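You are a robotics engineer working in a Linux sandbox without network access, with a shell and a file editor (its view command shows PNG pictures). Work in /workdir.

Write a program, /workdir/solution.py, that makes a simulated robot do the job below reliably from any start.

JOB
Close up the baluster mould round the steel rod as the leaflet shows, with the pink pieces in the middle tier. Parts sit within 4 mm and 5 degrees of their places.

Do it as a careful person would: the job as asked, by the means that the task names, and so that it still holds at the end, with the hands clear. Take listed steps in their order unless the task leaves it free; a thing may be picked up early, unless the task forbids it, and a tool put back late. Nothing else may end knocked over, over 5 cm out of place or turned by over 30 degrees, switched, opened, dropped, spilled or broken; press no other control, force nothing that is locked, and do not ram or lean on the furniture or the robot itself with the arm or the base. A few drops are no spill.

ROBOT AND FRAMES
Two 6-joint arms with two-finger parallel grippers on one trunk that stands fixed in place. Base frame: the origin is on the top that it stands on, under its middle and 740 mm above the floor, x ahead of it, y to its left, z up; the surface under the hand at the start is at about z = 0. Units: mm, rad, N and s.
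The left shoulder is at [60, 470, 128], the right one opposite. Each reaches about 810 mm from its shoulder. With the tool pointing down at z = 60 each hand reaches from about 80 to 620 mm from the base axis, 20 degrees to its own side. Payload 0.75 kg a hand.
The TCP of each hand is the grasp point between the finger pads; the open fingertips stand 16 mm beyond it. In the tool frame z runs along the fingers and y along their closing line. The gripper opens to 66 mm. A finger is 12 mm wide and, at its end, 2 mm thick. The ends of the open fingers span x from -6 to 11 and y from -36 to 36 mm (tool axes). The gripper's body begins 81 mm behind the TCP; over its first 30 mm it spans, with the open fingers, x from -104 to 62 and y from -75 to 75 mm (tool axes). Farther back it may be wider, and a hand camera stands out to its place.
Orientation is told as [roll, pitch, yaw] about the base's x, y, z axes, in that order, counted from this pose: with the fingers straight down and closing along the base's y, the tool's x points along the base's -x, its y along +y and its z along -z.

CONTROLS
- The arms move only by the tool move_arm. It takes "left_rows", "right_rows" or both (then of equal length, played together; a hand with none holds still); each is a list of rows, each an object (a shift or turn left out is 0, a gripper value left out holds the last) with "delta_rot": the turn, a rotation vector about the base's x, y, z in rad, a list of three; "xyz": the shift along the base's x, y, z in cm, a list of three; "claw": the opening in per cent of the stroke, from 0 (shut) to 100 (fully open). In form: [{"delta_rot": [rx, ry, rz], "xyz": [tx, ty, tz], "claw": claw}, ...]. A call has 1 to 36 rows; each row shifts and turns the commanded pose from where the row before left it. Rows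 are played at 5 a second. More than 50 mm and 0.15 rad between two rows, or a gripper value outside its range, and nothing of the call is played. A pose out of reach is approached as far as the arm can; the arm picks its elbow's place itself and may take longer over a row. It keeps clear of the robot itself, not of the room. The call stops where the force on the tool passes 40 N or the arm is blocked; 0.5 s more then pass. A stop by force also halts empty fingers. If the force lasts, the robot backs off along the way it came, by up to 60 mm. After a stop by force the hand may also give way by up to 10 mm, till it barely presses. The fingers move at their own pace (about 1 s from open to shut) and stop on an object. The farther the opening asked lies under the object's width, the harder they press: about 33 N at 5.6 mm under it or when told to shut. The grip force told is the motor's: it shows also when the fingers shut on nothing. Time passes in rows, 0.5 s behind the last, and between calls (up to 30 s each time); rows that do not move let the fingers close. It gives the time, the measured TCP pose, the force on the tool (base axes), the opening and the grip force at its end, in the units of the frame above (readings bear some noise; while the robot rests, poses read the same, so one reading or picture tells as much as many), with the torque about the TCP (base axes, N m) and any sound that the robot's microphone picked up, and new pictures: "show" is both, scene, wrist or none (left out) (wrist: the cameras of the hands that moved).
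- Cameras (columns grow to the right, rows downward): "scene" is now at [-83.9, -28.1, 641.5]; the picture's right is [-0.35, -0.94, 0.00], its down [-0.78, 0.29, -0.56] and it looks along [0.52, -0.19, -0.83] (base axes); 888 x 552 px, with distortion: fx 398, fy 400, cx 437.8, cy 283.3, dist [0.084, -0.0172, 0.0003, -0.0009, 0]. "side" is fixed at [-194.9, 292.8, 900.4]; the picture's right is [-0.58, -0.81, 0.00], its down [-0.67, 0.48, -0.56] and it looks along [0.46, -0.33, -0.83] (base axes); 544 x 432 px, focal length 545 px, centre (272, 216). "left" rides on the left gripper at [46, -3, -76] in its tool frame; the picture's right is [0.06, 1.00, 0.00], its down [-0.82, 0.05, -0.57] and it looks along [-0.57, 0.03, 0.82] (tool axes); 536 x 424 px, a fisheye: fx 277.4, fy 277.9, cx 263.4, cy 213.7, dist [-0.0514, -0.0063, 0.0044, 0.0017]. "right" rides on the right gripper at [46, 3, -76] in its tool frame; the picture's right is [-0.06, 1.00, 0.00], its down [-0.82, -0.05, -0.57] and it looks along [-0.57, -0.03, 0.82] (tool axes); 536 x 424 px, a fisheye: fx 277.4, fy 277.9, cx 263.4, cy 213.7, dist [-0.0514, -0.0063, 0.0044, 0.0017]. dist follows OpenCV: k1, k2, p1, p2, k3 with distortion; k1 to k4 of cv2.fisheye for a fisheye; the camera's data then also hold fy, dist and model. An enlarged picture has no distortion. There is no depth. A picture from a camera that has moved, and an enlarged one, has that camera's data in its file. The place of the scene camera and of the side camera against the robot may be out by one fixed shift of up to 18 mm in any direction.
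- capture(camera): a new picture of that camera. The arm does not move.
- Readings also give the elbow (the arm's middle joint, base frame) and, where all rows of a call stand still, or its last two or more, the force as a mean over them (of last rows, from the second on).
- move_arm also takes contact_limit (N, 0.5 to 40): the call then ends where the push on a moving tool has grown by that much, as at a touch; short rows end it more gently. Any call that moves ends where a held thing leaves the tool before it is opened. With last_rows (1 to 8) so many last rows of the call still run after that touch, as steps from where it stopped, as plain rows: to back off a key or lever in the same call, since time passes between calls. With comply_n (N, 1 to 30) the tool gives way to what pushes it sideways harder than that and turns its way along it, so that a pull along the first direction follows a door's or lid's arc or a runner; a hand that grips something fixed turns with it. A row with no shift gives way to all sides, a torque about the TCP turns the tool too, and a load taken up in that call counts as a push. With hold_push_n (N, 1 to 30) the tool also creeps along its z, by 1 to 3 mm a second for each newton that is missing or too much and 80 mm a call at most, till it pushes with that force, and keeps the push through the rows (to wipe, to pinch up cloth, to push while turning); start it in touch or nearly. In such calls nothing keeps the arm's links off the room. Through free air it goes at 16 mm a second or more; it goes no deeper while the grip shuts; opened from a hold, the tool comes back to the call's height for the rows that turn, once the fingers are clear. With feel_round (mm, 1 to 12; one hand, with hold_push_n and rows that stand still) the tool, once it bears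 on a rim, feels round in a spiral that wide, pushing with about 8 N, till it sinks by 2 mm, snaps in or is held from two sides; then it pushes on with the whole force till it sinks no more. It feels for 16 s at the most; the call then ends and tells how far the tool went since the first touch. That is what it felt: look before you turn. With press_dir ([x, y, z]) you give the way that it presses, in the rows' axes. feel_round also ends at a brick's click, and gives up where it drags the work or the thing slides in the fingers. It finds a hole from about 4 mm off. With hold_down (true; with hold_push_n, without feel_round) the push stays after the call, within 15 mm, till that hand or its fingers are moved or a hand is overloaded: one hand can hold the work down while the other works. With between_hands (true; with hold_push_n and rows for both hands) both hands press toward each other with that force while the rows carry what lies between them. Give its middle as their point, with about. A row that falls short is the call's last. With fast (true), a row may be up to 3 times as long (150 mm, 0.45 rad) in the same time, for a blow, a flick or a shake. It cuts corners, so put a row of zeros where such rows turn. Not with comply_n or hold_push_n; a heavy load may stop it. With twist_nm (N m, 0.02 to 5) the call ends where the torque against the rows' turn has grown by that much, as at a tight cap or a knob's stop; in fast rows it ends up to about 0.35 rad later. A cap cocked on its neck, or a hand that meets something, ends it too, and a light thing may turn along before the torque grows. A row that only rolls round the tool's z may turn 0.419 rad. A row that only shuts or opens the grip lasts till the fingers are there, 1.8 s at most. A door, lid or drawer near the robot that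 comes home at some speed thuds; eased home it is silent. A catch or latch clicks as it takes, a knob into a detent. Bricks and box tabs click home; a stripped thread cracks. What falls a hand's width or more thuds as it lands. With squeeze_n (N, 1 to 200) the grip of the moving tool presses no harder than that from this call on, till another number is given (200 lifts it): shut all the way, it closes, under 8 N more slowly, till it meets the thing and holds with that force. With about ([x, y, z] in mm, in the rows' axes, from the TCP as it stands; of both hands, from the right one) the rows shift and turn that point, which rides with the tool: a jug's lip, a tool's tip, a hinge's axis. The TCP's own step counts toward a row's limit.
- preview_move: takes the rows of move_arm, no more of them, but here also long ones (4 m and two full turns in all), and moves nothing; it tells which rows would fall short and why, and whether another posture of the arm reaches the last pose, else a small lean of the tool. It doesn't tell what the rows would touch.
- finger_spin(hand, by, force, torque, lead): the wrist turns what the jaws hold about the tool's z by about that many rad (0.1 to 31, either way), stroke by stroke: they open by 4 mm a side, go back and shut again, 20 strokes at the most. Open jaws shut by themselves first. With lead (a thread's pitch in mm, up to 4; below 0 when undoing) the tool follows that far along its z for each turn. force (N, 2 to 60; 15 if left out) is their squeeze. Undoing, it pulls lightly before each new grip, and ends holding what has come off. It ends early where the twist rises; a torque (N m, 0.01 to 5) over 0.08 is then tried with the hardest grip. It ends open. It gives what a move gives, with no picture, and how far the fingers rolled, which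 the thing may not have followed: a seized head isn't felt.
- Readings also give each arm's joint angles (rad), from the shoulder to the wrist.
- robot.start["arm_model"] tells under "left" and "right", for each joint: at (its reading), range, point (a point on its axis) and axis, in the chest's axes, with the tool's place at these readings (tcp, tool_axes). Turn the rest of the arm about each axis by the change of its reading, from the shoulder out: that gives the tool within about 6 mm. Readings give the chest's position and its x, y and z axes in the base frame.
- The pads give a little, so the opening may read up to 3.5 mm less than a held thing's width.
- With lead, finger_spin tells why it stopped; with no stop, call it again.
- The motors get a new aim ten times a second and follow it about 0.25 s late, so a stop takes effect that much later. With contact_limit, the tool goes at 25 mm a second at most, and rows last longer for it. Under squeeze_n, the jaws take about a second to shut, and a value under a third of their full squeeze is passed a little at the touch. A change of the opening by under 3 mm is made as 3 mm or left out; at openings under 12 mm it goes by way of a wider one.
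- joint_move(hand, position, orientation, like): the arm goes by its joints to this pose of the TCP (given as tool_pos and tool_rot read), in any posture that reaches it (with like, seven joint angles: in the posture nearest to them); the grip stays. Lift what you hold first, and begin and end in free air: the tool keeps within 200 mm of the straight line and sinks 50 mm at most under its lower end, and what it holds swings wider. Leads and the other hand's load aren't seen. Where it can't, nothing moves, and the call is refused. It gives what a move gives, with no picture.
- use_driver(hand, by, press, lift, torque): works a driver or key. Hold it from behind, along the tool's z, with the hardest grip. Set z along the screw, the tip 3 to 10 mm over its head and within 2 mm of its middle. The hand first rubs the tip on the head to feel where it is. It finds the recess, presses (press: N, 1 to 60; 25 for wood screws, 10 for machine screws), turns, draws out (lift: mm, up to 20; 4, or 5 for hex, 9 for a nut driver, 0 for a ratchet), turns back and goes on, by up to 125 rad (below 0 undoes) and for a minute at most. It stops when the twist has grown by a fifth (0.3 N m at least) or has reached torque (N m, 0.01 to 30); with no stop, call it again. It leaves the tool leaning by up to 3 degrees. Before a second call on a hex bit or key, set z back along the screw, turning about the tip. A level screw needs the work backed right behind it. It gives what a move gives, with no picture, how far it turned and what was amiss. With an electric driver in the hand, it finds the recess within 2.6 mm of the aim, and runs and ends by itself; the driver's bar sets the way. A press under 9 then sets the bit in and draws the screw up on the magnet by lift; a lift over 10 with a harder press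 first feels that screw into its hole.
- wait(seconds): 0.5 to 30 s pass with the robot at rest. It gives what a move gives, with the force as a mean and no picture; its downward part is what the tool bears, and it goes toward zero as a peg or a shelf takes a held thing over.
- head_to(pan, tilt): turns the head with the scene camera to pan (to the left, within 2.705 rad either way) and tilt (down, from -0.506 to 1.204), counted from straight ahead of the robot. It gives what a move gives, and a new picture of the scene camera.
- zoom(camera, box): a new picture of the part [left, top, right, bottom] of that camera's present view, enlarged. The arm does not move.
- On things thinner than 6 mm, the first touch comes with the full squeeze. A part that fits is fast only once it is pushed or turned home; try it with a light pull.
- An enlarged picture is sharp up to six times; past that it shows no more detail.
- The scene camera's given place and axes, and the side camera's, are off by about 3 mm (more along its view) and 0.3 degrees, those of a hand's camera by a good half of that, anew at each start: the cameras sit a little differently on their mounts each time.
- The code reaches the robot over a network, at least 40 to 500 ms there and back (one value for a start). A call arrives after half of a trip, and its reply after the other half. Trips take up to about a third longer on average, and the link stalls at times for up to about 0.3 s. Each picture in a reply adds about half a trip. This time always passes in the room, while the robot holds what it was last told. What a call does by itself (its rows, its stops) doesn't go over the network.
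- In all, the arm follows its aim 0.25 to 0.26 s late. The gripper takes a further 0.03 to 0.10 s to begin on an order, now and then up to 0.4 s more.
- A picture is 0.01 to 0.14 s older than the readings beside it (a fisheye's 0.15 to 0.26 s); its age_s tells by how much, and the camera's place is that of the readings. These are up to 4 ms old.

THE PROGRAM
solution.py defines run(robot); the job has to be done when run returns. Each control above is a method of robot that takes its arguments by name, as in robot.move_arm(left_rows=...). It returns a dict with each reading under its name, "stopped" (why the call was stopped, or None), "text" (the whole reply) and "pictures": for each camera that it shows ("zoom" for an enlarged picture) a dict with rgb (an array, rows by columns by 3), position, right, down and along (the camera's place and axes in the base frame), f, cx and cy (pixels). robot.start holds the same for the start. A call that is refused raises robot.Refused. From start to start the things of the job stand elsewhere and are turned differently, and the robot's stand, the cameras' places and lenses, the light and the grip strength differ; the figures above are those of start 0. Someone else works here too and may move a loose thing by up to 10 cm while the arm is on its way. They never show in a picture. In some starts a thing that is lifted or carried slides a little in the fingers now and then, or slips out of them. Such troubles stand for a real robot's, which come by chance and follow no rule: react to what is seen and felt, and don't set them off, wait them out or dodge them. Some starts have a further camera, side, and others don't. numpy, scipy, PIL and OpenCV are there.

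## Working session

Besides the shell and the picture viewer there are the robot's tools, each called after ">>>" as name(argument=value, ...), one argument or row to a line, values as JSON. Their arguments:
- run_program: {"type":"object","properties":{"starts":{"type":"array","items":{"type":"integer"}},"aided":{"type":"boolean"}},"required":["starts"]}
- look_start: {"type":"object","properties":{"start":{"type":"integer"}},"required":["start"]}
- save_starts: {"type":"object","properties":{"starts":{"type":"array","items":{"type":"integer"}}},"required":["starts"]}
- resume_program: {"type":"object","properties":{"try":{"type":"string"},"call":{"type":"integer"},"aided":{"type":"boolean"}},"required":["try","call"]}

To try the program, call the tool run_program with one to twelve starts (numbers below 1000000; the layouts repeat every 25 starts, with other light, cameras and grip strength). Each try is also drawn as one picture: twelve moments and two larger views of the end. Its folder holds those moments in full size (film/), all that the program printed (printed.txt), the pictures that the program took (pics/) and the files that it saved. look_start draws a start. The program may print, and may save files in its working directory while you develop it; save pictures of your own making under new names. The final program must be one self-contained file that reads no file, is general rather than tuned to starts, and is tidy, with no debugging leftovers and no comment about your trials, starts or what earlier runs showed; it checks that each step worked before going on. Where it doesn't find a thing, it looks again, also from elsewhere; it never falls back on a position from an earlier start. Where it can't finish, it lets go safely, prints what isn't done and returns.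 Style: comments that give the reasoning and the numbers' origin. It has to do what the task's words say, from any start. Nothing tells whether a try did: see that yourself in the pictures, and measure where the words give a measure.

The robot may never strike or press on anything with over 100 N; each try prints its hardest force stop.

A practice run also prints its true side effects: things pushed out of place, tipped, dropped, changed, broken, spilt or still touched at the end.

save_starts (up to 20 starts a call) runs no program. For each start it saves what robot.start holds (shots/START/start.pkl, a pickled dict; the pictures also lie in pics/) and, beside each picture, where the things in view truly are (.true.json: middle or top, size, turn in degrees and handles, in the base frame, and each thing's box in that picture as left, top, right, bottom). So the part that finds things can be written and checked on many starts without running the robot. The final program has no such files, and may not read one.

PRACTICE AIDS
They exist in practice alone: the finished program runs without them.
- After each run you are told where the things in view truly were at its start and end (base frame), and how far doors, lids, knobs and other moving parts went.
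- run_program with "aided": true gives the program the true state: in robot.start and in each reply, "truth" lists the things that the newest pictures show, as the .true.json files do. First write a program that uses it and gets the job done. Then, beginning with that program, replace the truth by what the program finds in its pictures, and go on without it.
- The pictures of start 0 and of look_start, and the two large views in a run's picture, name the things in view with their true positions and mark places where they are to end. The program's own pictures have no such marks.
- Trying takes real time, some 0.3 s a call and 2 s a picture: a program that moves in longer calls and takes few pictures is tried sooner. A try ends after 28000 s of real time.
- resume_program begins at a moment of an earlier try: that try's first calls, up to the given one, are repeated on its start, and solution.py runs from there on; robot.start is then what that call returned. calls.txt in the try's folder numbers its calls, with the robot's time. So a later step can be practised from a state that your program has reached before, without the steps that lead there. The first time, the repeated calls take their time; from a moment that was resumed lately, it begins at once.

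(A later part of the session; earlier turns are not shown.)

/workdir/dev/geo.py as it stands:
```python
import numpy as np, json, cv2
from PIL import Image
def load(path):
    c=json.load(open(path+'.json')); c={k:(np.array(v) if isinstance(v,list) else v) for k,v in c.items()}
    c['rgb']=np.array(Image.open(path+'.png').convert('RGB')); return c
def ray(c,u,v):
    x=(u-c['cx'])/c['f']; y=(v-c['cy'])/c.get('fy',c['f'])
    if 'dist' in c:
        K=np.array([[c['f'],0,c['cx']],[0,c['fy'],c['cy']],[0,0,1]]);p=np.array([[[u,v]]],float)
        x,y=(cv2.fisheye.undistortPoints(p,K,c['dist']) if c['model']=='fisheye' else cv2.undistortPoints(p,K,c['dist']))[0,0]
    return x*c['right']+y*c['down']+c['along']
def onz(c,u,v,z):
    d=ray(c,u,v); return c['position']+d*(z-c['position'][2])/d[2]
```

```bash
cd /workdir; cat > solution.py <<'E'
import numpy as np, cv2
from scipy.spatial.transform import Rotation as Ro
np.set_printoptions(precision=2,suppress=True,linewidth=200)
R0=np.diag([-1.,1,-1])
def proj(c,P):
    d=np.array(P,float)-c['position']; q=np.array([d@c['right'],d@c['down'],d@c['along']])
    K=np.array([[c['f'],0,c['cx']],[0,c.get('fy',c['f']),c['cy']],[0,0,1]])
    return cv2.projectPoints(q[None],np.zeros(3),np.zeros(3),K,np.array(c.get('dist',np.zeros(5)),float))[0][0,0]
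def run(robot):
    s=robot.start
    def z(cam,P,w):
        u,v=proj(s['pictures'][cam],P)
        h=w*s['pictures'][cam]['rgb'].shape[0]/s['pictures'][cam]['rgb'].shape[1]
        return robot.zoom(camera=cam,box=[int(u-w/2),int(v-h/2),int(u+w/2),int(v+h/2)])
    P=np.array([300,150,300.]); v=P-s['pictures']['scene']['position']; v/=np.linalg.norm(v)
    zt=np.cross(v,[0,0,1]); zt/=np.linalg.norm(zt)
    for k,xt in enumerate([v,np.cross(v,zt)*np.sign(-np.cross(v,zt)[2])]):
        R=np.stack([xt,np.cross(zt,xt),zt],1)
        r=robot.joint_move(hand='left',position=(P+zt*40).tolist(),orientation=Ro.from_matrix(R@R0).as_euler('xyz').tolist())
        print(r['text']); print(R)
        z('scene',P-20*zt,260)
        if k==0:
            r=robot.move_arm(left_rows=[{'claw':30}]); z('scene',P-20*zt,260); print(r['text'])
    R=Ro.from_euler('x',-30,degrees=True).as_matrix()@Ro.from_euler('z',-90,degrees=True).as_matrix()@R0
    r=robot.joint_move(hand='left',position=[340,0,150],orientation=Ro.from_matrix(R@R0).as_euler('xyz').tolist())
    print(r['text'])
    last=np.array(r['left_tool_pos']); lr=Ro.from_euler('xyz',r['left_tool_rot'])
    def step(d,rot=(0,0,0),n=1,**kw):
        nonlocal last,lr
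        r=robot.move_arm(left_rows=[{'xyz':[x/10/n for x in d],'delta_rot':[x/n for x in rot]}]*n,**kw)
        p=np.array(r['left_tool_pos']); q=Ro.from_euler('xyz',r['left_tool_rot'])
        print(d,rot,'->',p-last,np.degrees((q*lr.inv()).as_rotvec()),p,'F',r['left_ft_force'],r['stopped'],r['time_s']); last=p; lr=q
        return r
    step((0,0,0));step((0,0,0),n=5)
    for ax in range(3):
        for sg in (1,-1):
            for i in range(6):
                d=[0,0,0]; d[ax]=sg*1.5; step(d)
    for ax in range(3):
        for sg in (1,-1):
            for i in range(3):
                d=[0,0,0]; d[ax]=sg*0.01; step((0,0,0),d)
    for i in range(3):
        step((0,0,20),n=2); step((0,0,-20),n=4)
    r=step((0,0,0),show='both'); print(r['text'])
E
```

```text
(no output)
```

>>> run_program(
  starts=[4],
)

```text
start 4: the program ran to its end; ended at 79 s after 70 calls; force stops 0; side effects: none; picture: runs/004_start4/film.png
truly, at the start (base frame, mm): steel rod middle [482.0, 307.0, 101.0], turned -88.0 degrees; white mould piece middle [157.0, 144.0, 25.0], turned -93.0 degrees; white mould piece middle [413.0, 364.0, 25.0], turned 89.0 degrees; blue frame middle [275.0, -183.0, 8.0], turned -15.0 degrees; pink mould piece middle [234.0, 323.0, 25.0], turned -101.0 degrees; pink mould piece middle [467.0, 159.0, 25.0], turned 101.0 degrees; blue frame middle [249.0, -396.0, 8.0], turned -161.0 degrees; white mould piece middle [289.0, 187.0, 25.0], turned -78.0 degrees; white mould piece middle [322.0, 360.0, 25.0], turned 79.0 degrees; green top plate middle [466.0, -203.0, 10.0], turned -93.0 degrees; pouring spout middle [473.0, -2.0, 19.0], turned -168.0 degrees; rod holder middle [482.0, 307.0, 18.0], turned -88.0 degrees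; drying plaster roundel middle [680.0, 550.0, 13.0], turned -90.0 degrees; leaflet middle [646.0, 63.0, 133.0], turned -93.0 degrees
truly, at the end (base frame, mm): steel rod middle [483.0, 307.0, 101.0], turned -89.0 degrees; white mould piece middle [157.0, 144.0, 25.0], turned -93.0 degrees; white mould piece middle [413.0, 364.0, 25.0], turned 89.0 degrees; blue frame middle [275.0, -183.0, 8.0], turned -15.0 degrees; pink mould piece middle [234.0, 323.0, 25.0], turned -101.0 degrees; pink mould piece middle [467.0, 159.0, 25.0], turned 101.0 degrees; blue frame middle [249.0, -396.0, 8.0], turned -161.0 degrees; white mould piece middle [289.0, 187.0, 25.0], turned -78.0 degrees; white mould piece middle [322.0, 360.0, 25.0], turned 79.0 degrees; green top plate middle [466.0, -203.0, 10.0], turned -93.0 degrees; pouring spout middle [473.0, -2.0, 19.0], turned -168.0 degrees; leaflet middle [646.0, 63.0, 133.0], turned -93.0 degrees; rod holder middle [482.0, 307.0, 18.0], turned -88.0 degrees
] -> [ 2.1 -0.2  0.3] [-0.11 -0.5   0.05] [340.3   2.  140.7] F [0.0, 0.7, 2.4] None 61.5
(0, 0, 0) [0, -0.01, 0] -> [ 2.  -1.3 -0.1] [-0.16 -0.9   0.1 ] [342.3   0.7 140.6] F [7.7, -6.8, 4.7] None 62.5
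(0, 0, 0) [0, 0, 0.01] -> [ 0.   0.2 -1.4] [-0.    0.1   0.35] [342.3   0.9 139.2] F [6.6, -7.3, 4.3] None 63.6
(0, 0, 0) [0, 0, 0.01] -> [-0.6 -0.7 -1.5] [ 0.06 -0.15  0.37] [341.7   0.2 137.7] F [7.0, -7.6, 3.2] None 64.6
(0, 0, 0) [0, 0, 0.01] -> [-0.7  0.3 -1.2] [0.23 0.06 0.77] [341.    0.5 136.5] F [8.7, -9.2, 5.1] None 65.6
(0, 0, 0) [0, 0, -0.01] -> [-1.3 -0.6 -0.5] [-0.18  0.15 -0.43] [339.7  -0.1 136. ] F [5.0, -6.7, 1.2] None 66.8
(0, 0, 0) [0, 0, -0.01] -> [-1.1  0.2 -0.2] [-0.    0.15 -0.6 ] [338.6   0.1 135.8] F [0.5, -1.8, -0.8] None 68.0
(0, 0, 0) [0, 0, -0.01] -> [ 0.3  0.5 -0.2] [ 0.17 -0.2  -0.  ] [338.9   0.6 135.6] F [-1.0, 0.7, -0.8] None 69.1
(0, 0, 20) (0, 0, 0) -> [-1.6  0.5 10.2] [ 0.79  0.72 -0.67] [337.3   1.1 145.8] F [-4.9, 5.3, -6.5] None 70.5
(0, 0, -20) (0, 0, 0) -> [ 1.6 -0.8 -7.3] [-0.8  -0.71  0.15] [338.9   0.3 138.5] F [6.5, -10.8, 3.6] None 72.1
(0, 0, 20) (0, 0, 0) -> [-1.2  1.   8.4] [0.79 0.81 0.02] [337.7   1.3 146.9] F [-5.7, 5.0, -7.3] None 73.3
(0, 0, -20) (0, 0, 0) -> [ 1.9 -1.6 -6.2] [-1.02 -0.92  0.15] [339.6  -0.3 140.7] F [6.0, -8.7, 4.7] None 74.9
(0, 0, 20) (0, 0, 0) -> [-2.2  2.2  5.4] [ 1.14  0.87 -0.06] [337.4   1.9 146.1] F [-3.5, 5.1, -8.2] None 76.1
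(0, 0, -20) (0, 0, 0) -> [ 2.7 -2.6 -4.5] [-1.19 -0.97  0.12] [340.1  -0.7 141.6] F [5.8, -7.9, 4.6] None 77.7
(0, 0, 0) (0, 0, 0) -> [-0.1  0.1 -0.4] [0. 0. 0.] [340.   -0.6 141.2] F [4.9, -6.6, 4.8] None 78.7
time_s: 78.7
left_tool_pos: [340.0, -0.6, 141.2]
left_tool_rot: [-0.01, -0.506, -1.564]
left_ft_force: [4.9, -6.6, 4.8]
left_mean force: [5.63, -6.92, 4.94]
left_torque: [0.31, 0.13, -0.1]
left_opening: 19.5
left_finger_force: 0.0
left_joint angles: [0.925, 0.412, 0.0, 1.372, 0.365, 0.979, -0.789]
left_elbow: [164.9, 330.0, 379.0]
right_tool_pos: [396.2, -470.3, 204.1]
right_tool_rot: [-0.003, 0.011, 0.003]
right_ft_force: [0.8, -0.9, 0.9]
right_mean force: [-0.04, 0.1, -0.14]
right_torque: [-0.05, -0.02, 0.0]
right_opening: 65.9
right_finger_force: 0.0
right_joint angles: [0.002, -0.066, 0.0, 1.73, -0.003, 1.491, -0.003]
right_elbow: [99.0, -470.1, 430.9]
left joints allow a turn about the tool's z of: [2.269, -3.84]
chest position: [0.0, -0.1, 128.0]
chest axes: [[1.0, 0.0, 0.0], [0.0, 1.0, 0.0], [0.0, 0.0, 1.0]]
head pan, tilt: [-0.035, 0.873]
```

```bash
cd /workdir; d=$(ls -d runs/* | tail -1); grep -v '^right_\|^chest\|^head' $d/printed.txt; ls $d/pics | grep png
```

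```text
time_s: 3.4
left_tool_pos: [319.6, 110.4, 288.3]
left_tool_rot: [1.531, -0.722, -2.719]
left_ft_force: [10.1, -10.9, 0.9]
left_torque: [0.18, 0.1, 0.24]
left_opening: 65.9
left_finger_force: 0.2
left_joint angles: [0.766, -0.237, 0.0, 2.29, -0.784, -0.597, -0.171]
left_elbow: [50.9, 478.9, 434.1]
[[ 0.7   0.61  0.38]
 [ 0.29  0.25 -0.92]
 [-0.66  0.75  0.  ]]
time_s: 5.5
left_tool_pos: [319.0, 110.7, 288.7]
left_tool_rot: [1.536, -0.728, -2.721]
left_ft_force: [8.3, -7.6, 0.5]
left_mean force: [9.6, -7.9, 0.39]
left_torque: [0.27, 0.07, 0.23]
left_opening: 19.5
left_finger_force: 0.0
left_joint angles: [0.768, -0.239, 0.0, 2.295, -0.77, -0.6, -0.18]
left_elbow: [50.9, 478.9, 434.1]
left joints allow a turn about the tool's z of: [2.793, -3.142]
time_s: 8.1
left_tool_pos: [317.4, 110.4, 288.0]
left_tool_rot: [-1.529, -0.852, 0.358]
left_ft_force: [5.4, -6.4, -0.6]
left_torque: [0.3, 0.0, 0.18]
left_opening: 19.5
left_finger_force: 0.0
left_joint angles: [0.766, -0.239, 0.0, 2.295, -0.787, -0.606, 1.396]
left_elbow: [50.0, 479.1, 434.0]
[[-0.61  0.7   0.38]
 [-0.25  0.29 -0.92]
 [-0.75 -0.66  0.  ]]
time_s: 11.3
left_tool_pos: [340.1, 3.6, 140.9]
left_tool_rot: [-0.007, -0.503, -1.562]
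left_ft_force: [-11.1, 15.3, -4.4]
left_torque: [-0.14, -0.22, 0.1]
left_opening: 19.5
left_finger_force: 0.1
left_joint angles: [0.922, 0.4, 0.0, 1.389, 0.361, 0.974, -0.789]
left_elbow: [164.1, 333.1, 380.8]
(0, 0, 0) (0, 0, 0) -> [-0.1 -0.3  0.1] [0. 0. 0.] [340.    3.3 141. ] F [-10.5, 14.8, -3.9] None 12.3
(0, 0, 0) (0, 0, 0) -> [-0.1 -0.4  0.4] [-0.   -0.   -0.11] [339.9   2.9 141.4] F [-8.4, 11.8, -3.0] None 14.1
[1.5, 0, 0] (0, 0, 0) -> [-0.2 -0.1  0. ] [0. 0. 0.] [339.7   2.8 141.4] F [-9.9, 11.5, -3.3] None 15.1
[1.5, 0, 0] (0, 0, 0) -> [ 0.4 -0.1 -0.9] [ 0.11  0.1  -0.23] [340.1   2.7 140.5] F [-12.1, 15.5, -4.8] None 16.1
[1.5, 0, 0] (0, 0, 0) -> [ 1.1 -0.1  0. ] [-0.11 -0.   -0.  ] [341.2   2.6 140.5] F [-12.7, 14.6, -4.1] None 17.1
[1.5, 0, 0] (0, 0, 0) -> [ 2.5 -0.4  0.8] [0. 0. 0.] [343.7   2.2 141.3] F [-13.3, 14.1, -4.0] None 18.1
[1.5, 0, 0] (0, 0, 0) -> [1.6 0.3 0.1] [0. 0. 0.] [345.3   2.5 141.4] F [-12.8, 15.3, -4.1] None 19.1
[1.5, 0, 0] (0, 0, 0) -> [ 1.4 -0.1  0.2] [0. 0. 0.] [346.7   2.4 141.6] F [-12.4, 15.5, -4.7] None 20.2
[-1.5, 0, 0] (0, 0, 0) -> [ 0.2 -0.2  0.1] [0. 0. 0.] [346.9   2.2 141.7] F [-9.5, 12.2, -1.3] None 21.2
[-1.5, 0, 0] (0, 0, 0) -> [ 0.1 -0.1  0.1] [0. 0. 0.] [347.    2.1 141.8] F [-2.9, 5.2, 1.5] None 22.2
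[-1.5, 0, 0] (0, 0, 0) -> [-0.5 -0.5  0. ] [-0.11 -0.1   0.06] [346.5   1.6 141.8] F [1.7, 0.1, 3.1] None 23.2
[-1.5, 0, 0] (0, 0, 0) -> [-1.5 -0.8 -0.8] [ 0.11  0.1  -0.17] [345.    0.8 141. ] F [7.2, -7.8, 4.9] None 24.2
[-1.5, 0, 0] (0, 0, 0) -> [-0.8  0.2 -1.7] [0.11 0.   0.11] [344.2   1.  139.3] F [7.4, -8.6, 4.4] None 25.2
[-1.5, 0, 0] (0, 0, 0) -> [-2.7 -0.7 -1.5] [ 0.11  0.15 -0.08] [341.5   0.3 137.8] F [8.8, -8.4, 4.5] None 26.2
[0, 1.5, 0] (0, 0, 0) -> [-0.6  0.6 -1.4] [0.17 0.2  0.01] [340.9   0.9 136.4] F [8.3, -11.2, 3.5] None 27.2
[0, 1.5, 0] (0, 0, 0) -> [-0.8  1.2 -2.9] [0.23 0.1  0.  ] [340.1   2.1 133.5] F [9.0, -11.9, 3.5] None 28.2
[0, 1.5, 0] (0, 0, 0) -> [-0.9  1.6 -2.7] [0.29 0.15 0.03] [339.2   3.7 130.8] F [11.0, -14.6, 1.7] None 29.2
[0, 1.5, 0] (0, 0, 0) -> [-0.1  0.7 -0.8] [ 0.11  0.1  -0.05] [339.1   4.4 130. ] F [10.6, -15.4, 1.4] None 30.2
[0, 1.5, 0] (0, 0, 0) -> [ 1.1  2.3 -1.9] [0.17 0.15 0.03] [340.2   6.7 128.1] F [12.7, -16.8, 1.1] None 31.2
[0, 1.5, 0] (0, 0, 0) -> [-0.2  2.2 -0.5] [0. 0. 0.] [340.    8.9 127.6] F [12.5, -17.9, 1.0] None 32.2
[0, -1.5, 0] (0, 0, 0) -> [0.  0.2 0. ] [-0.    0.1  -0.11] [340.    9.1 127.6] F [9.1, -11.7, -0.5] None 33.3
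[0, -1.5, 0] (0, 0, 0) -> [0.  0.  0.2] [ 0.   -0.1   0.11] [340.    9.1 127.8] F [5.1, -6.7, -3.8] None 34.3
[0, -1.5, 0] (0, 0, 0) -> [ 0.  -0.1  0.3] [0. 0. 0.] [340.    9.  128.1] F [-0.9, 1.5, -4.5] None 35.3
[0, -1.5, 0] (0, 0, 0) -> [-0.6 -1.6  1.7] [-0.17 -0.1   0.05] [339.4   7.4 129.8] F [-5.6, 8.1, -5.4] None 36.3
[0, -1.5, 0] (0, 0, 0) -> [-0.2 -2.   2.5] [-0.28 -0.15 -0.03] [339.2   5.4 132.3] F [-7.2, 9.5, -6.4] None 37.3
[0, -1.5, 0] (0, 0, 0) -> [ 0.2 -1.3  1.7] [-0.11 -0.15  0.08] [339.4   4.1 134. ] F [-6.5, 11.5, -6.4] None 38.3
[0, 0, 1.5] (0, 0, 0) -> [ 0.5 -0.6  1.6] [-0.11 -0.1   0.05] [339.9   3.5 135.6] F [-7.8, 10.5, -5.6] None 39.3
[0, 0, 1.5] (0, 0, 0) -> [-0.5  0.1  0.6] [ 0.11  0.05 -0.14] [339.4   3.6 136.2] F [-7.6, 10.4, -5.8] None 40.4
[0, 0, 1.5] (0, 0, 0) -> [-0.1  0.2  0.3] [-0.    0.1   0.06] [339.3   3.8 136.5] F [-6.6, 9.6, -6.3] None 41.4
[0, 0, 1.5] (0, 0, 0) -> [ 0.1 -0.7  1.9] [ 0.   -0.1   0.05] [339.4   3.1 138.4] F [-7.1, 10.4, -6.8] None 42.4
[0, 0, 1.5] (0, 0, 0) -> [ 0.3 -0.7  2.1] [0. 0. 0.] [339.7   2.4 140.5] F [-7.6, 11.0, -6.1] None 43.4
[0, 0, 1.5] (0, 0, 0) -> [-0.1  0.1  0.7] [-0.    0.1  -0.17] [339.6   2.5 141.2] F [-7.8, 9.3, -5.8] None 44.4
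[0, 0, -1.5] (0, 0, 0) -> [ 0.1 -0.2  0.4] [-0.06 -0.1   0.05] [339.7   2.3 141.6] F [-6.3, 8.7, -5.3] None 45.4
[0, 0, -1.5] (0, 0, 0) -> [0.  0.1 0.4] [-0.06 -0.    0.  ] [339.7   2.4 142. ] F [-5.3, 8.4, -2.8] None 46.4
[0, 0, -1.5] (0, 0, 0) -> [ 0.7 -0.9  0.5] [-0.11 -0.15  0.08] [340.4   1.5 142.5] F [3.1, -5.0, 3.3] None 47.4
[0, 0, -1.5] (0, 0, 0) -> [ 0.5 -0.7  0.2] [-0.29 -0.15  0.02] [340.9   0.8 142.7] F [3.6, -4.0, 3.9] None 48.4
[0, 0, -1.5] (0, 0, 0) -> [ 0.2 -0.3  0. ] [-0.11 -0.15 -0.03] [341.1   0.5 142.7] F [5.7, -6.2, 5.1] None 49.4
[0, 0, -1.5] (0, 0, 0) -> [ 0.   0.  -1.3] [ 0.   -0.    0.06] [341.1   0.5 141.4] F [6.6, -7.8, 5.3] None 50.5
(0, 0, 0) [0.01, 0, 0] -> [-0.3  0.9 -0.6] [ 0.34  0.05 -0.03] [340.8   1.4 140.8] F [-2.1, 3.4, -0.5] None 51.5
(0, 0, 0) [0.01, 0, 0] -> [-0.7  0.9 -0.7] [0.4  0.1  0.06] [340.1   2.3 140.1] F [-3.5, 4.8, -1.4] None 52.5
(0, 0, 0) [0.01, 0, 0] -> [-0.8  1.4 -0.9] [0.57 0.21 0.01] [339.3   3.7 139.2] F [-9.9, 14.1, -4.7] None 53.5
(0, 0, 0) [-0.01, 0, 0] -> [ 0.1 -0.2  0.3] [0. 0. 0.] [339.4   3.5 139.5] F [-9.3, 13.3, -4.2] None 54.5
(0, 0, 0) [-0.01, 0, 0] -> [ 1.  -2.7  1.8] [-0.97 -0.31 -0.01] [340.4   0.8 141.3] F [5.1, -8.0, 4.9] None 55.5
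(0, 0, 0) [-0.01, 0, 0] -> [-1.2 -1.  -1.1] [-0.4   0.15 -0.14] [339.2  -0.2 140.2] F [5.3, -9.1, 4.5] None 56.5
(0, 0, 0) [0, 0.01, 0] -> [-0.9  1.2 -0.9] [0.05 0.6  0.01] [338.3   1.  139.3] F [-6.0, 5.8, -2.0] None 57.5
(0, 0, 0) [0, 0.01, 0] -> [-0.8  1.3  0.1] [ 0.22  0.66 -0.07] [337.5   2.3 139.4] F [-11.8, 13.2, -4.2] None 58.5
(0, 0, 0) [0, 0.01, 0] -> [0.3 0.  0.9] [-0.12  0.15 -0.08] [337.8   2.3 140.3] F [-12.4, 13.4, -4.7] None 59.5
(0, 0, 0) [0, -0.01, 0] -> [ 0.4 -0.1  0.1] [0. 0. 0.] [338.2   2.2 140.4] F [-12.1, 15.4, -3.8] None 60.5
(0, 0, 0) [0, -0.01, 0] -> [ 2.1 -0.2  0.3] [-0.11 -0.5   0.05] [340.3   2.  140.7] F [0.0, 0.7, 2.4] None 61.5
(0, 0, 0) [0, -0.01, 0] -> [ 2.  -1.3 -0.1] [-0.16 -0.9   0.1 ] [342.3   0.7 140.6] F [7.7, -6.8, 4.7] None 62.5
(0, 0, 0) [0, 0, 0.01] -> [ 0.   0.2 -1.4] [-0.    0.1   0.35] [342.3   0.9 139.2] F [6.6, -7.3, 4.3] None 63.6
(0, 0, 0) [0, 0, 0.01] -> [-0.6 -0.7 -1.5] [ 0.06 -0.15  0.37] [341.7   0.2 137.7] F [7.0, -7.6, 3.2] None 64.6
(0, 0, 0) [0, 0, 0.01] -> [-0.7  0.3 -1.2] [0.23 0.06 0.77] [341.    0.5 136.5] F [8.7, -9.2, 5.1] None 65.6
(0, 0, 0) [0, 0, -0.01] -> [-1.3 -0.6 -0.5] [-0.18  0.15 -0.43] [339.7  -0.1 136. ] F [5.0, -6.7, 1.2] None 66.8
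(0, 0, 0) [0, 0, -0.01] -> [-1.1  0.2 -0.2] [-0.    0.15 -0.6 ] [338.6   0.1 135.8] F [0.5, -1.8, -0.8] None 68.0
(0, 0, 0) [0, 0, -0.01] -> [ 0.3  0.5 -0.2] [ 0.17 -0.2  -0.  ] [338.9   0.6 135.6] F [-1.0, 0.7, -0.8] None 69.1
(0, 0, 20) (0, 0, 0) -> [-1.6  0.5 10.2] [ 0.79  0.72 -0.67] [337.3   1.1 145.8] F [-4.9, 5.3, -6.5] None 70.5
(0, 0, -20) (0, 0, 0) -> [ 1.6 -0.8 -7.3] [-0.8  -0.71  0.15] [338.9   0.3 138.5] F [6.5, -10.8, 3.6] None 72.1
(0, 0, 20) (0, 0, 0) -> [-1.2  1.   8.4] [0.79 0.81 0.02] [337.7   1.3 146.9] F [-5.7, 5.0, -7.3] None 73.3
(0, 0, -20) (0, 0, 0) -> [ 1.9 -1.6 -6.2] [-1.02 -0.92  0.15] [339.6  -0.3 140.7] F [6.0, -8.7, 4.7] None 74.9
(0, 0, 20) (0, 0, 0) -> [-2.2  2.2  5.4] [ 1.14  0.87 -0.06] [337.4   1.9 146.1] F [-3.5, 5.1, -8.2] None 76.1
(0, 0, -20) (0, 0, 0) -> [ 2.7 -2.6 -4.5] [-1.19 -0.97  0.12] [340.1  -0.7 141.6] F [5.8, -7.9, 4.6] None 77.7
(0, 0, 0) (0, 0, 0) -> [-0.1  0.1 -0.4] [0. 0. 0.] [340.   -0.6 141.2] F [4.9, -6.6, 4.8] None 78.7
time_s: 78.7
left_tool_pos: [340.0, -0.6, 141.2]
left_tool_rot: [-0.01, -0.506, -1.564]
left_ft_force: [4.9, -6.6, 4.8]
left_mean force: [5.63, -6.92, 4.94]
left_torque: [0.31, 0.13, -0.1]
left_opening: 19.5
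left_finger_force: 0.0
left_joint angles: [0.925, 0.412, 0.0, 1.372, 0.365, 0.979, -0.789]
left_elbow: [164.9, 330.0, 379.0]
left joints allow a turn about the tool's z of: [2.269, -3.84]
000_left.png
000_right.png
000_scene.png
000_side.png
002_zoom.png
005_zoom.png
007_zoom.png
084_left.png
084_scene.png
```

```bash
cd /workdir; python3 -c "
from PIL import Image
im=Image.new('RGB',(888*2,549*2))
for k,n in enumerate(['002_zoom','005_zoom','007_zoom','084_left']):
    a=Image.open(f'runs/004_start4/pics/{n}.png').point(lambda v:int(255*(v/255)**0.6))
    im.paste(a,(888*(k%2),549*(k//2)))
im.save('v/a.png')
"; cat runs/004_start4/pics/00[27]_zoom.json
```

```text
{"position": [-71.5, -3.1, 650.4], "right": [-0.0342, -0.9994, 0.0], "down": [-0.7653, 0.0262, -0.6431], "along": [0.6428, -0.022, -0.7657], "f": 1228.9, "cx": 887.8, "cy": 396.0, "age_s": 0.037}{"position": [-71.5, -3.1, 650.4], "right": [-0.0343, -0.9994, 0.0], "down": [-0.7653, 0.0262, -0.6431], "along": [0.6428, -0.022, -0.7657], "f": 1228.9, "cx": 887.8, "cy": 396.0, "age_s": 0.041}
```

View /workdir/v/a.png

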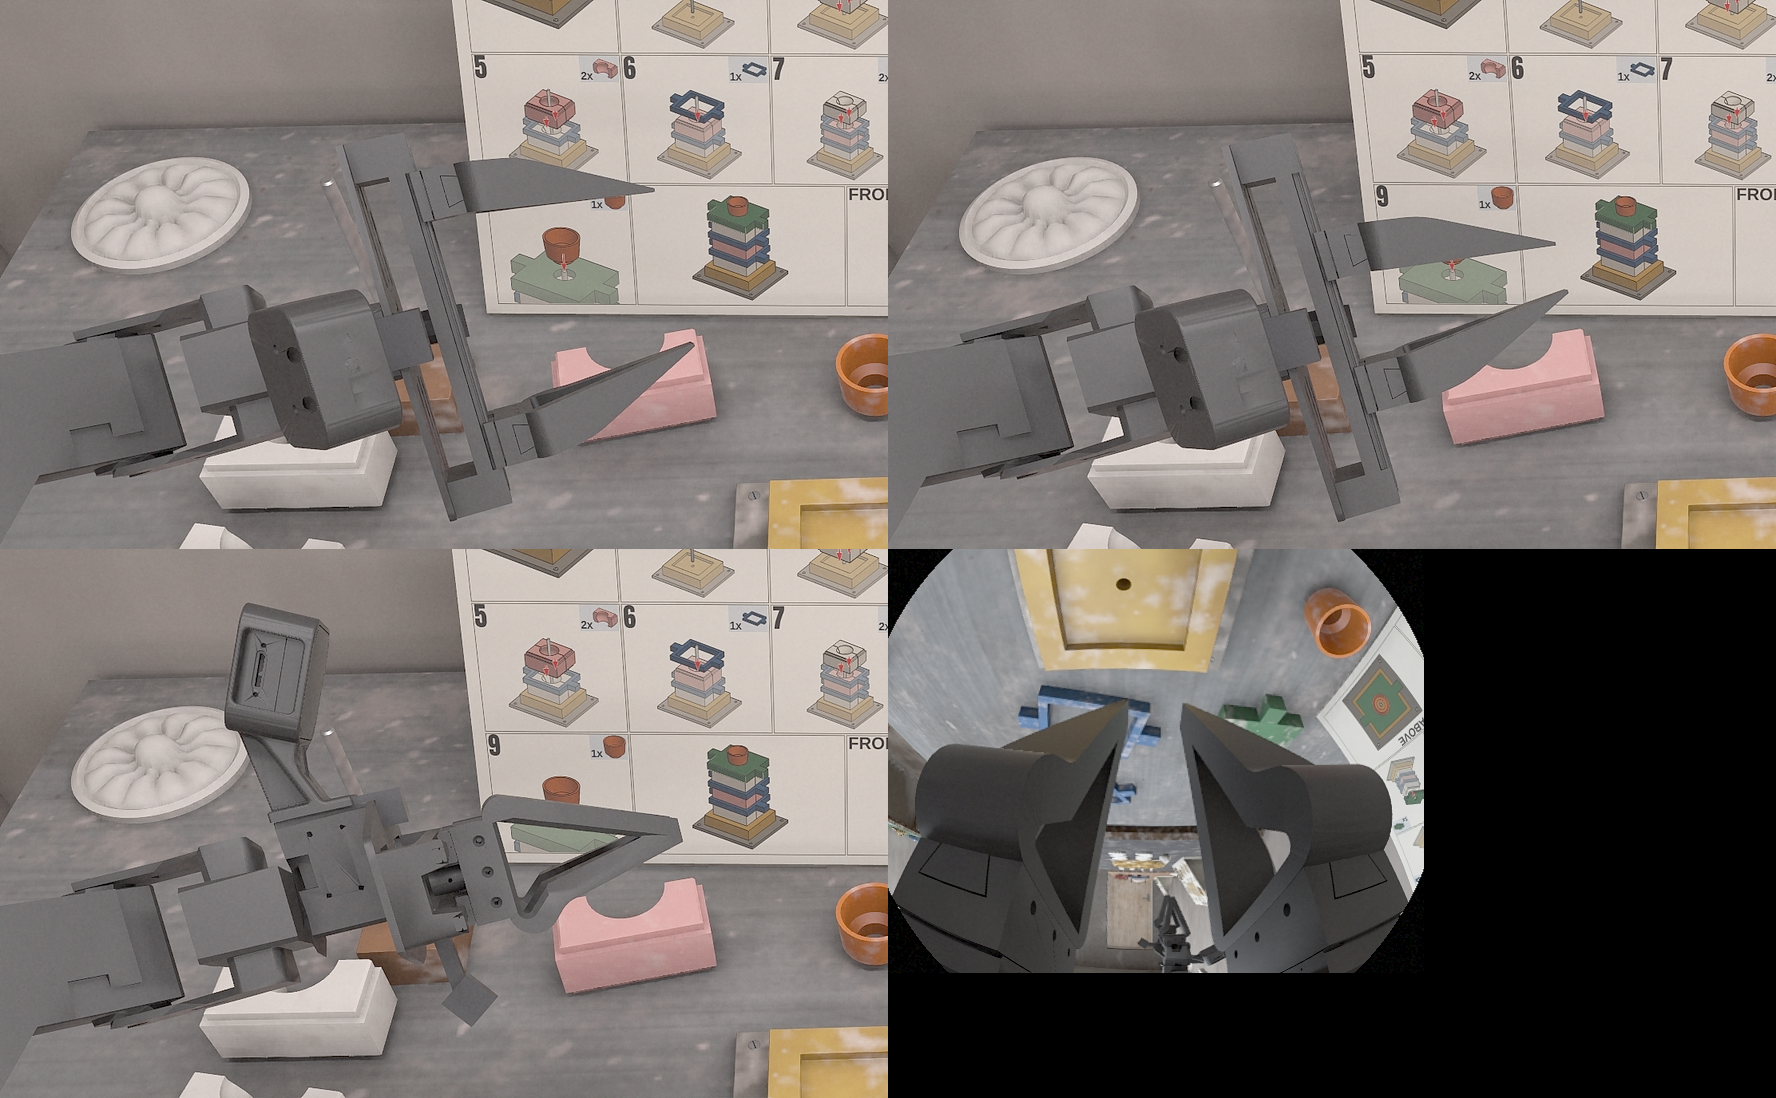

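```bash
cd /workdir; cat > dev/m2.py <<'E'
import sys; sys.path.insert(0,'dev')
from geo import *
from scipy.spatial.transform import Rotation as Ro
np.set_printoptions(precision=1,suppress=True)
R0=np.diag([-1.,1,-1]); sh=np.array([-2.7,-12.4,0])
def go(name,pos,rot,ax,pts):
    c=load('runs/004_start4/pics/'+name); R=Ro.from_euler('xyz',rot).as_matrix()@R0; t=np.array(pos)+sh
    for n,(u,v,k) in pts.items():
        d=R.T@ray(c,u,v); o=R.T@(c['position']-t); print(name,n,o+d*(k-o[ax])/d[ax])
go('002_zoom',[319.6,110.4,288.3],[1.531,-0.722,-2.719],0,dict(tipA=(654,189,0),tipB=(693,344,0),Aout=(513,158,-15),Aout0=(455,164,-22),Ain=(495,209,0),Ain0=(468,213,-22),
  Bout=(600,430,-13),Bout0=(545,458,-22),railA=(343,145,-22),railA2=(405,133,-22),railB=(452,521,-22),railB2=(512,503,-22),d1=(265,305,-104),d2=(360,289,-104),d3=(400,425,-104),d4=(320,449,-104)))
go('007_zoom',[317.4,110.4,288.0],[-1.529,-0.852,0.358],1,dict(tip1=(677,818-549,0),tip2=(682,841-549,0),up=(495,795-549,0),low=(540,930-549,0),low2=(570,895-549,0),base_up=(483,815-549,0),base_low=(515,920-549,0),
  cam1=(470,973-549,0),cam2=(498,996-549,0),cam3=(472,1026-549,0),cam4=(442,1003-549,0),d1=(245,603-549,0),d2=(328,625-549,0),d3=(315,740-549,0),d4=(226,720-549,0),rail1=(440,828-549,0),rail2=(395,950-549,0),m=(402,790-549,0),m2=(350,797-549,0),w=(180,870-549,0),w2=(200,968-549,0)))
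E
python3 dev/m2.py
```

```text
002_zoom tipA [ 0.  21.7 21.6]
002_zoom tipB [  0.  -46.9  18.7]
002_zoom Aout [-15.   47.  -31.8]
002_zoom Aout0 [-22.   49.5 -54.1]
002_zoom Ain [  0.   30.1 -43.9]
002_zoom Ain0 [-22.   30.2 -55.1]
002_zoom Bout [-13.  -68.9 -31.3]
002_zoom Bout0 [-22.  -71.7 -56.1]
002_zoom railA [-22.   66.  -90.8]
002_zoom railA2 [-22.   65.1 -68.1]
002_zoom railB [-22.  -84.6 -97.6]
002_zoom railB2 [-22.  -85.2 -73.8]
002_zoom d1 [-104.    14.6 -124.5]
002_zoom d2 [-104.    11.8  -96.3]
002_zoom d3 [-104.   -34.   -98.4]
002_zoom d4 [-104.   -34.  -123.6]
007_zoom tip1 [11.9  0.  21.9]
007_zoom tip2 [22.   0.  21.2]
007_zoom up [-17.1   0.  -47.7]
007_zoom low [ 41.6   0.  -46.9]
007_zoom low2 [ 31.    0.  -30.9]
007_zoom base_up [-10.5   0.  -54.6]
007_zoom base_low [ 34.6   0.  -55.3]
007_zoom cam1 [ 50.5   0.  -79. ]
007_zoom cam2 [ 63.2   0.  -71.3]
007_zoom cam3 [ 72.    0.  -84.8]
007_zoom cam4 [ 59.1   0.  -93.1]
007_zoom d1 [-110.6    0.  -114.1]
007_zoom d2 [-96.3   0.  -88.2]
007_zoom d3 [ -55.1    0.  -106.4]
007_zoom d4 [ -70.1    0.  -134.3]
007_zoom rail1 [ -9.9   0.  -72.3]
007_zoom rail2 [  32.7    0.  -103.7]
007_zoom m [-28.3   0.  -81.6]
007_zoom m2 [ -30.6    0.  -101. ]
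007_zoom w [ -19.8    0.  -167.5]
007_zoom w2 [  18.3    0.  -173. ]
```

```bash
cd /workdir; cat > dev/m3.py <<'E'
import sys; sys.path.insert(0,'dev')
from geo import *
from scipy.optimize import least_squares
from scipy.spatial.transform import Rotation as Ro
np.set_printoptions(precision=2,suppress=True,linewidth=200)
def proj(c,P):
    d=P-c['position']; z=d@c['along']; return np.stack([c['cx']+c['f']*(d@c['right'])/z,c['cy']+c['f']*(d@c['down'])/z],-1)
def solve(c,pts,x0,p0):
    def f(x):
        R=Ro.from_rotvec([0,0,x[0]]).as_matrix(); pp=pts(x[3:])
        P=np.array([a for a,b in pp])@R.T+[x[1],x[2],0]
        return (proj(c,P)-np.array([b for a,b in pp])).ravel()
    r=least_squares(f,x0+p0); print(r.x,r.fun.std())
c=load('runs/002_start4/pics/008_zoom'); print(c['f'])
def pts(p):
    a,b,H,h,pa,pb,zf,A,B=p
    return [((-a,b,H),(269,100)),((a,b,H),(613,90)),((a,-b,H),(642,370)),((-a,-b,H),(261,381)),((-a,-b,h),(265,418)),((a,-b,h),(637,408)),
    ((-pa,pb,H),(318,140)),((pa,pb,H),(568,132)),((pa,-pb,H),(584,323)),((-pa,-pb,H),(316,331)),((-pa,pb,zf),(320,152)),((pa,pb,zf),(566,143)),((0,0,zf),(446,238)),
    ((-A,B,h),(216,105)),((A,B,h),(678,92)),((A,-B,h),(710,459)),((-A,-B,h),(197,477)),((-A,-B,0),(199,484)),((A,-B,0),(708,465))]
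solve(c,pts,[-1.57,310,-12],[66,60,38,4,47,41,30,85,85])
c=load('runs/003_start4/pics/007_zoom')
def pts(p):
    a,b,H,pa,pb,L,w=p; o=lambda u,v:(u,v-549)
    return [((a,b,H),o(342,632)),((a,-b,H),o(678,693)),((-a,-b,H),o(671,1039)),((-a,b,H),o(302,966)),((-a,b,0),o(296,986)),((-a,-b,0),o(660,1060)),
    ((pa,pb,H),o(371,665)),((pa,-pb,H),o(644,715)),((-pa,-pb,H),o(637,998)),((-pa,pb,H),o(341,941)),((pa,-pb,0),o(633,738)),
    ((L,w,H),o(477,590)),((L,-w,H),o(547,602)),((-L,w,H),o(439,1072)),((-L,-w,H),o(521,1087))]
solve(c,pts,[-.26,272,-195],[58,51,15,47,41,82,12])
c=load('runs/002_start4/pics/012_zoom');print(c['f'])
def pts(p):
    a,b,H,L,w,hl,r=p; o=lambda u,v:(u-888,v-549)
    return [((-a,b,H),o(1382,732)),((a,b,H),o(1633,734)),((a,-b,H),o(1670,908)),((-a,-b,H),o(1401,907)),((-a,-b,0),o(1398,932)),((a,-b,0),o(1661,935)),
    ((-L,w,hl),o(1335,797)),((-L,-w,hl),o(1337,835)),((L,w,hl),o(1703,800)),((L,-w,hl),o(1711,838)),((-r,0,H),o(1486,815)),((r,0,H),o(1558,818))]
solve(c,pts,[-1.62,463,-215],[58,51,20,82,12,20,16])
c=load('runs/003_start4/pics/022_zoom')
for n,u,v,z in [('L',1276,788,38),('R',1476,788,38),('top',1378,711,38),('bot',1374,862,38),('iL',1287,788,38),('iR',1465,788,38),('low',1374,922,12),('low',1374,922,10),('low',1374,922,8),('lL',1288,860,10),('lR',1464,860,10)]: print(n,onz(c,u-888,v-549,z))
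E
python3 dev/m3.py
```

```text
1980.8
[ -1.57 318.52 -12.06  66.    59.53  35.79   6.77  47.03  40.75  28.43  90.56  79.51] 2.2219920068871857
[  -0.25  273.48 -195.24   56.91   50.78   13.85   46.81   41.02   80.61   10.9 ] 1.071680534312238
1874.4
[  -1.62  466.14 -215.03   57.43   50.99   18.68   82.37   11.07   18.3    15.99] 0.9870894194688917
L [471.56  12.86  38.  ]
R [469.79 -38.76  38.  ]
top [497.77 -14.22  38.  ]
bot [445.69 -11.76  38.  ]
iL [471.47  10.02  38.  ]
iR [469.89 -35.92  38.  ]
low [447.26 -11.57  12.  ]
low [448.88 -11.6   10.  ]
low [450.51 -11.63   8.  ]
lL [470.81  10.59  10.  ]
lR [469.21 -36.    10.  ]
```

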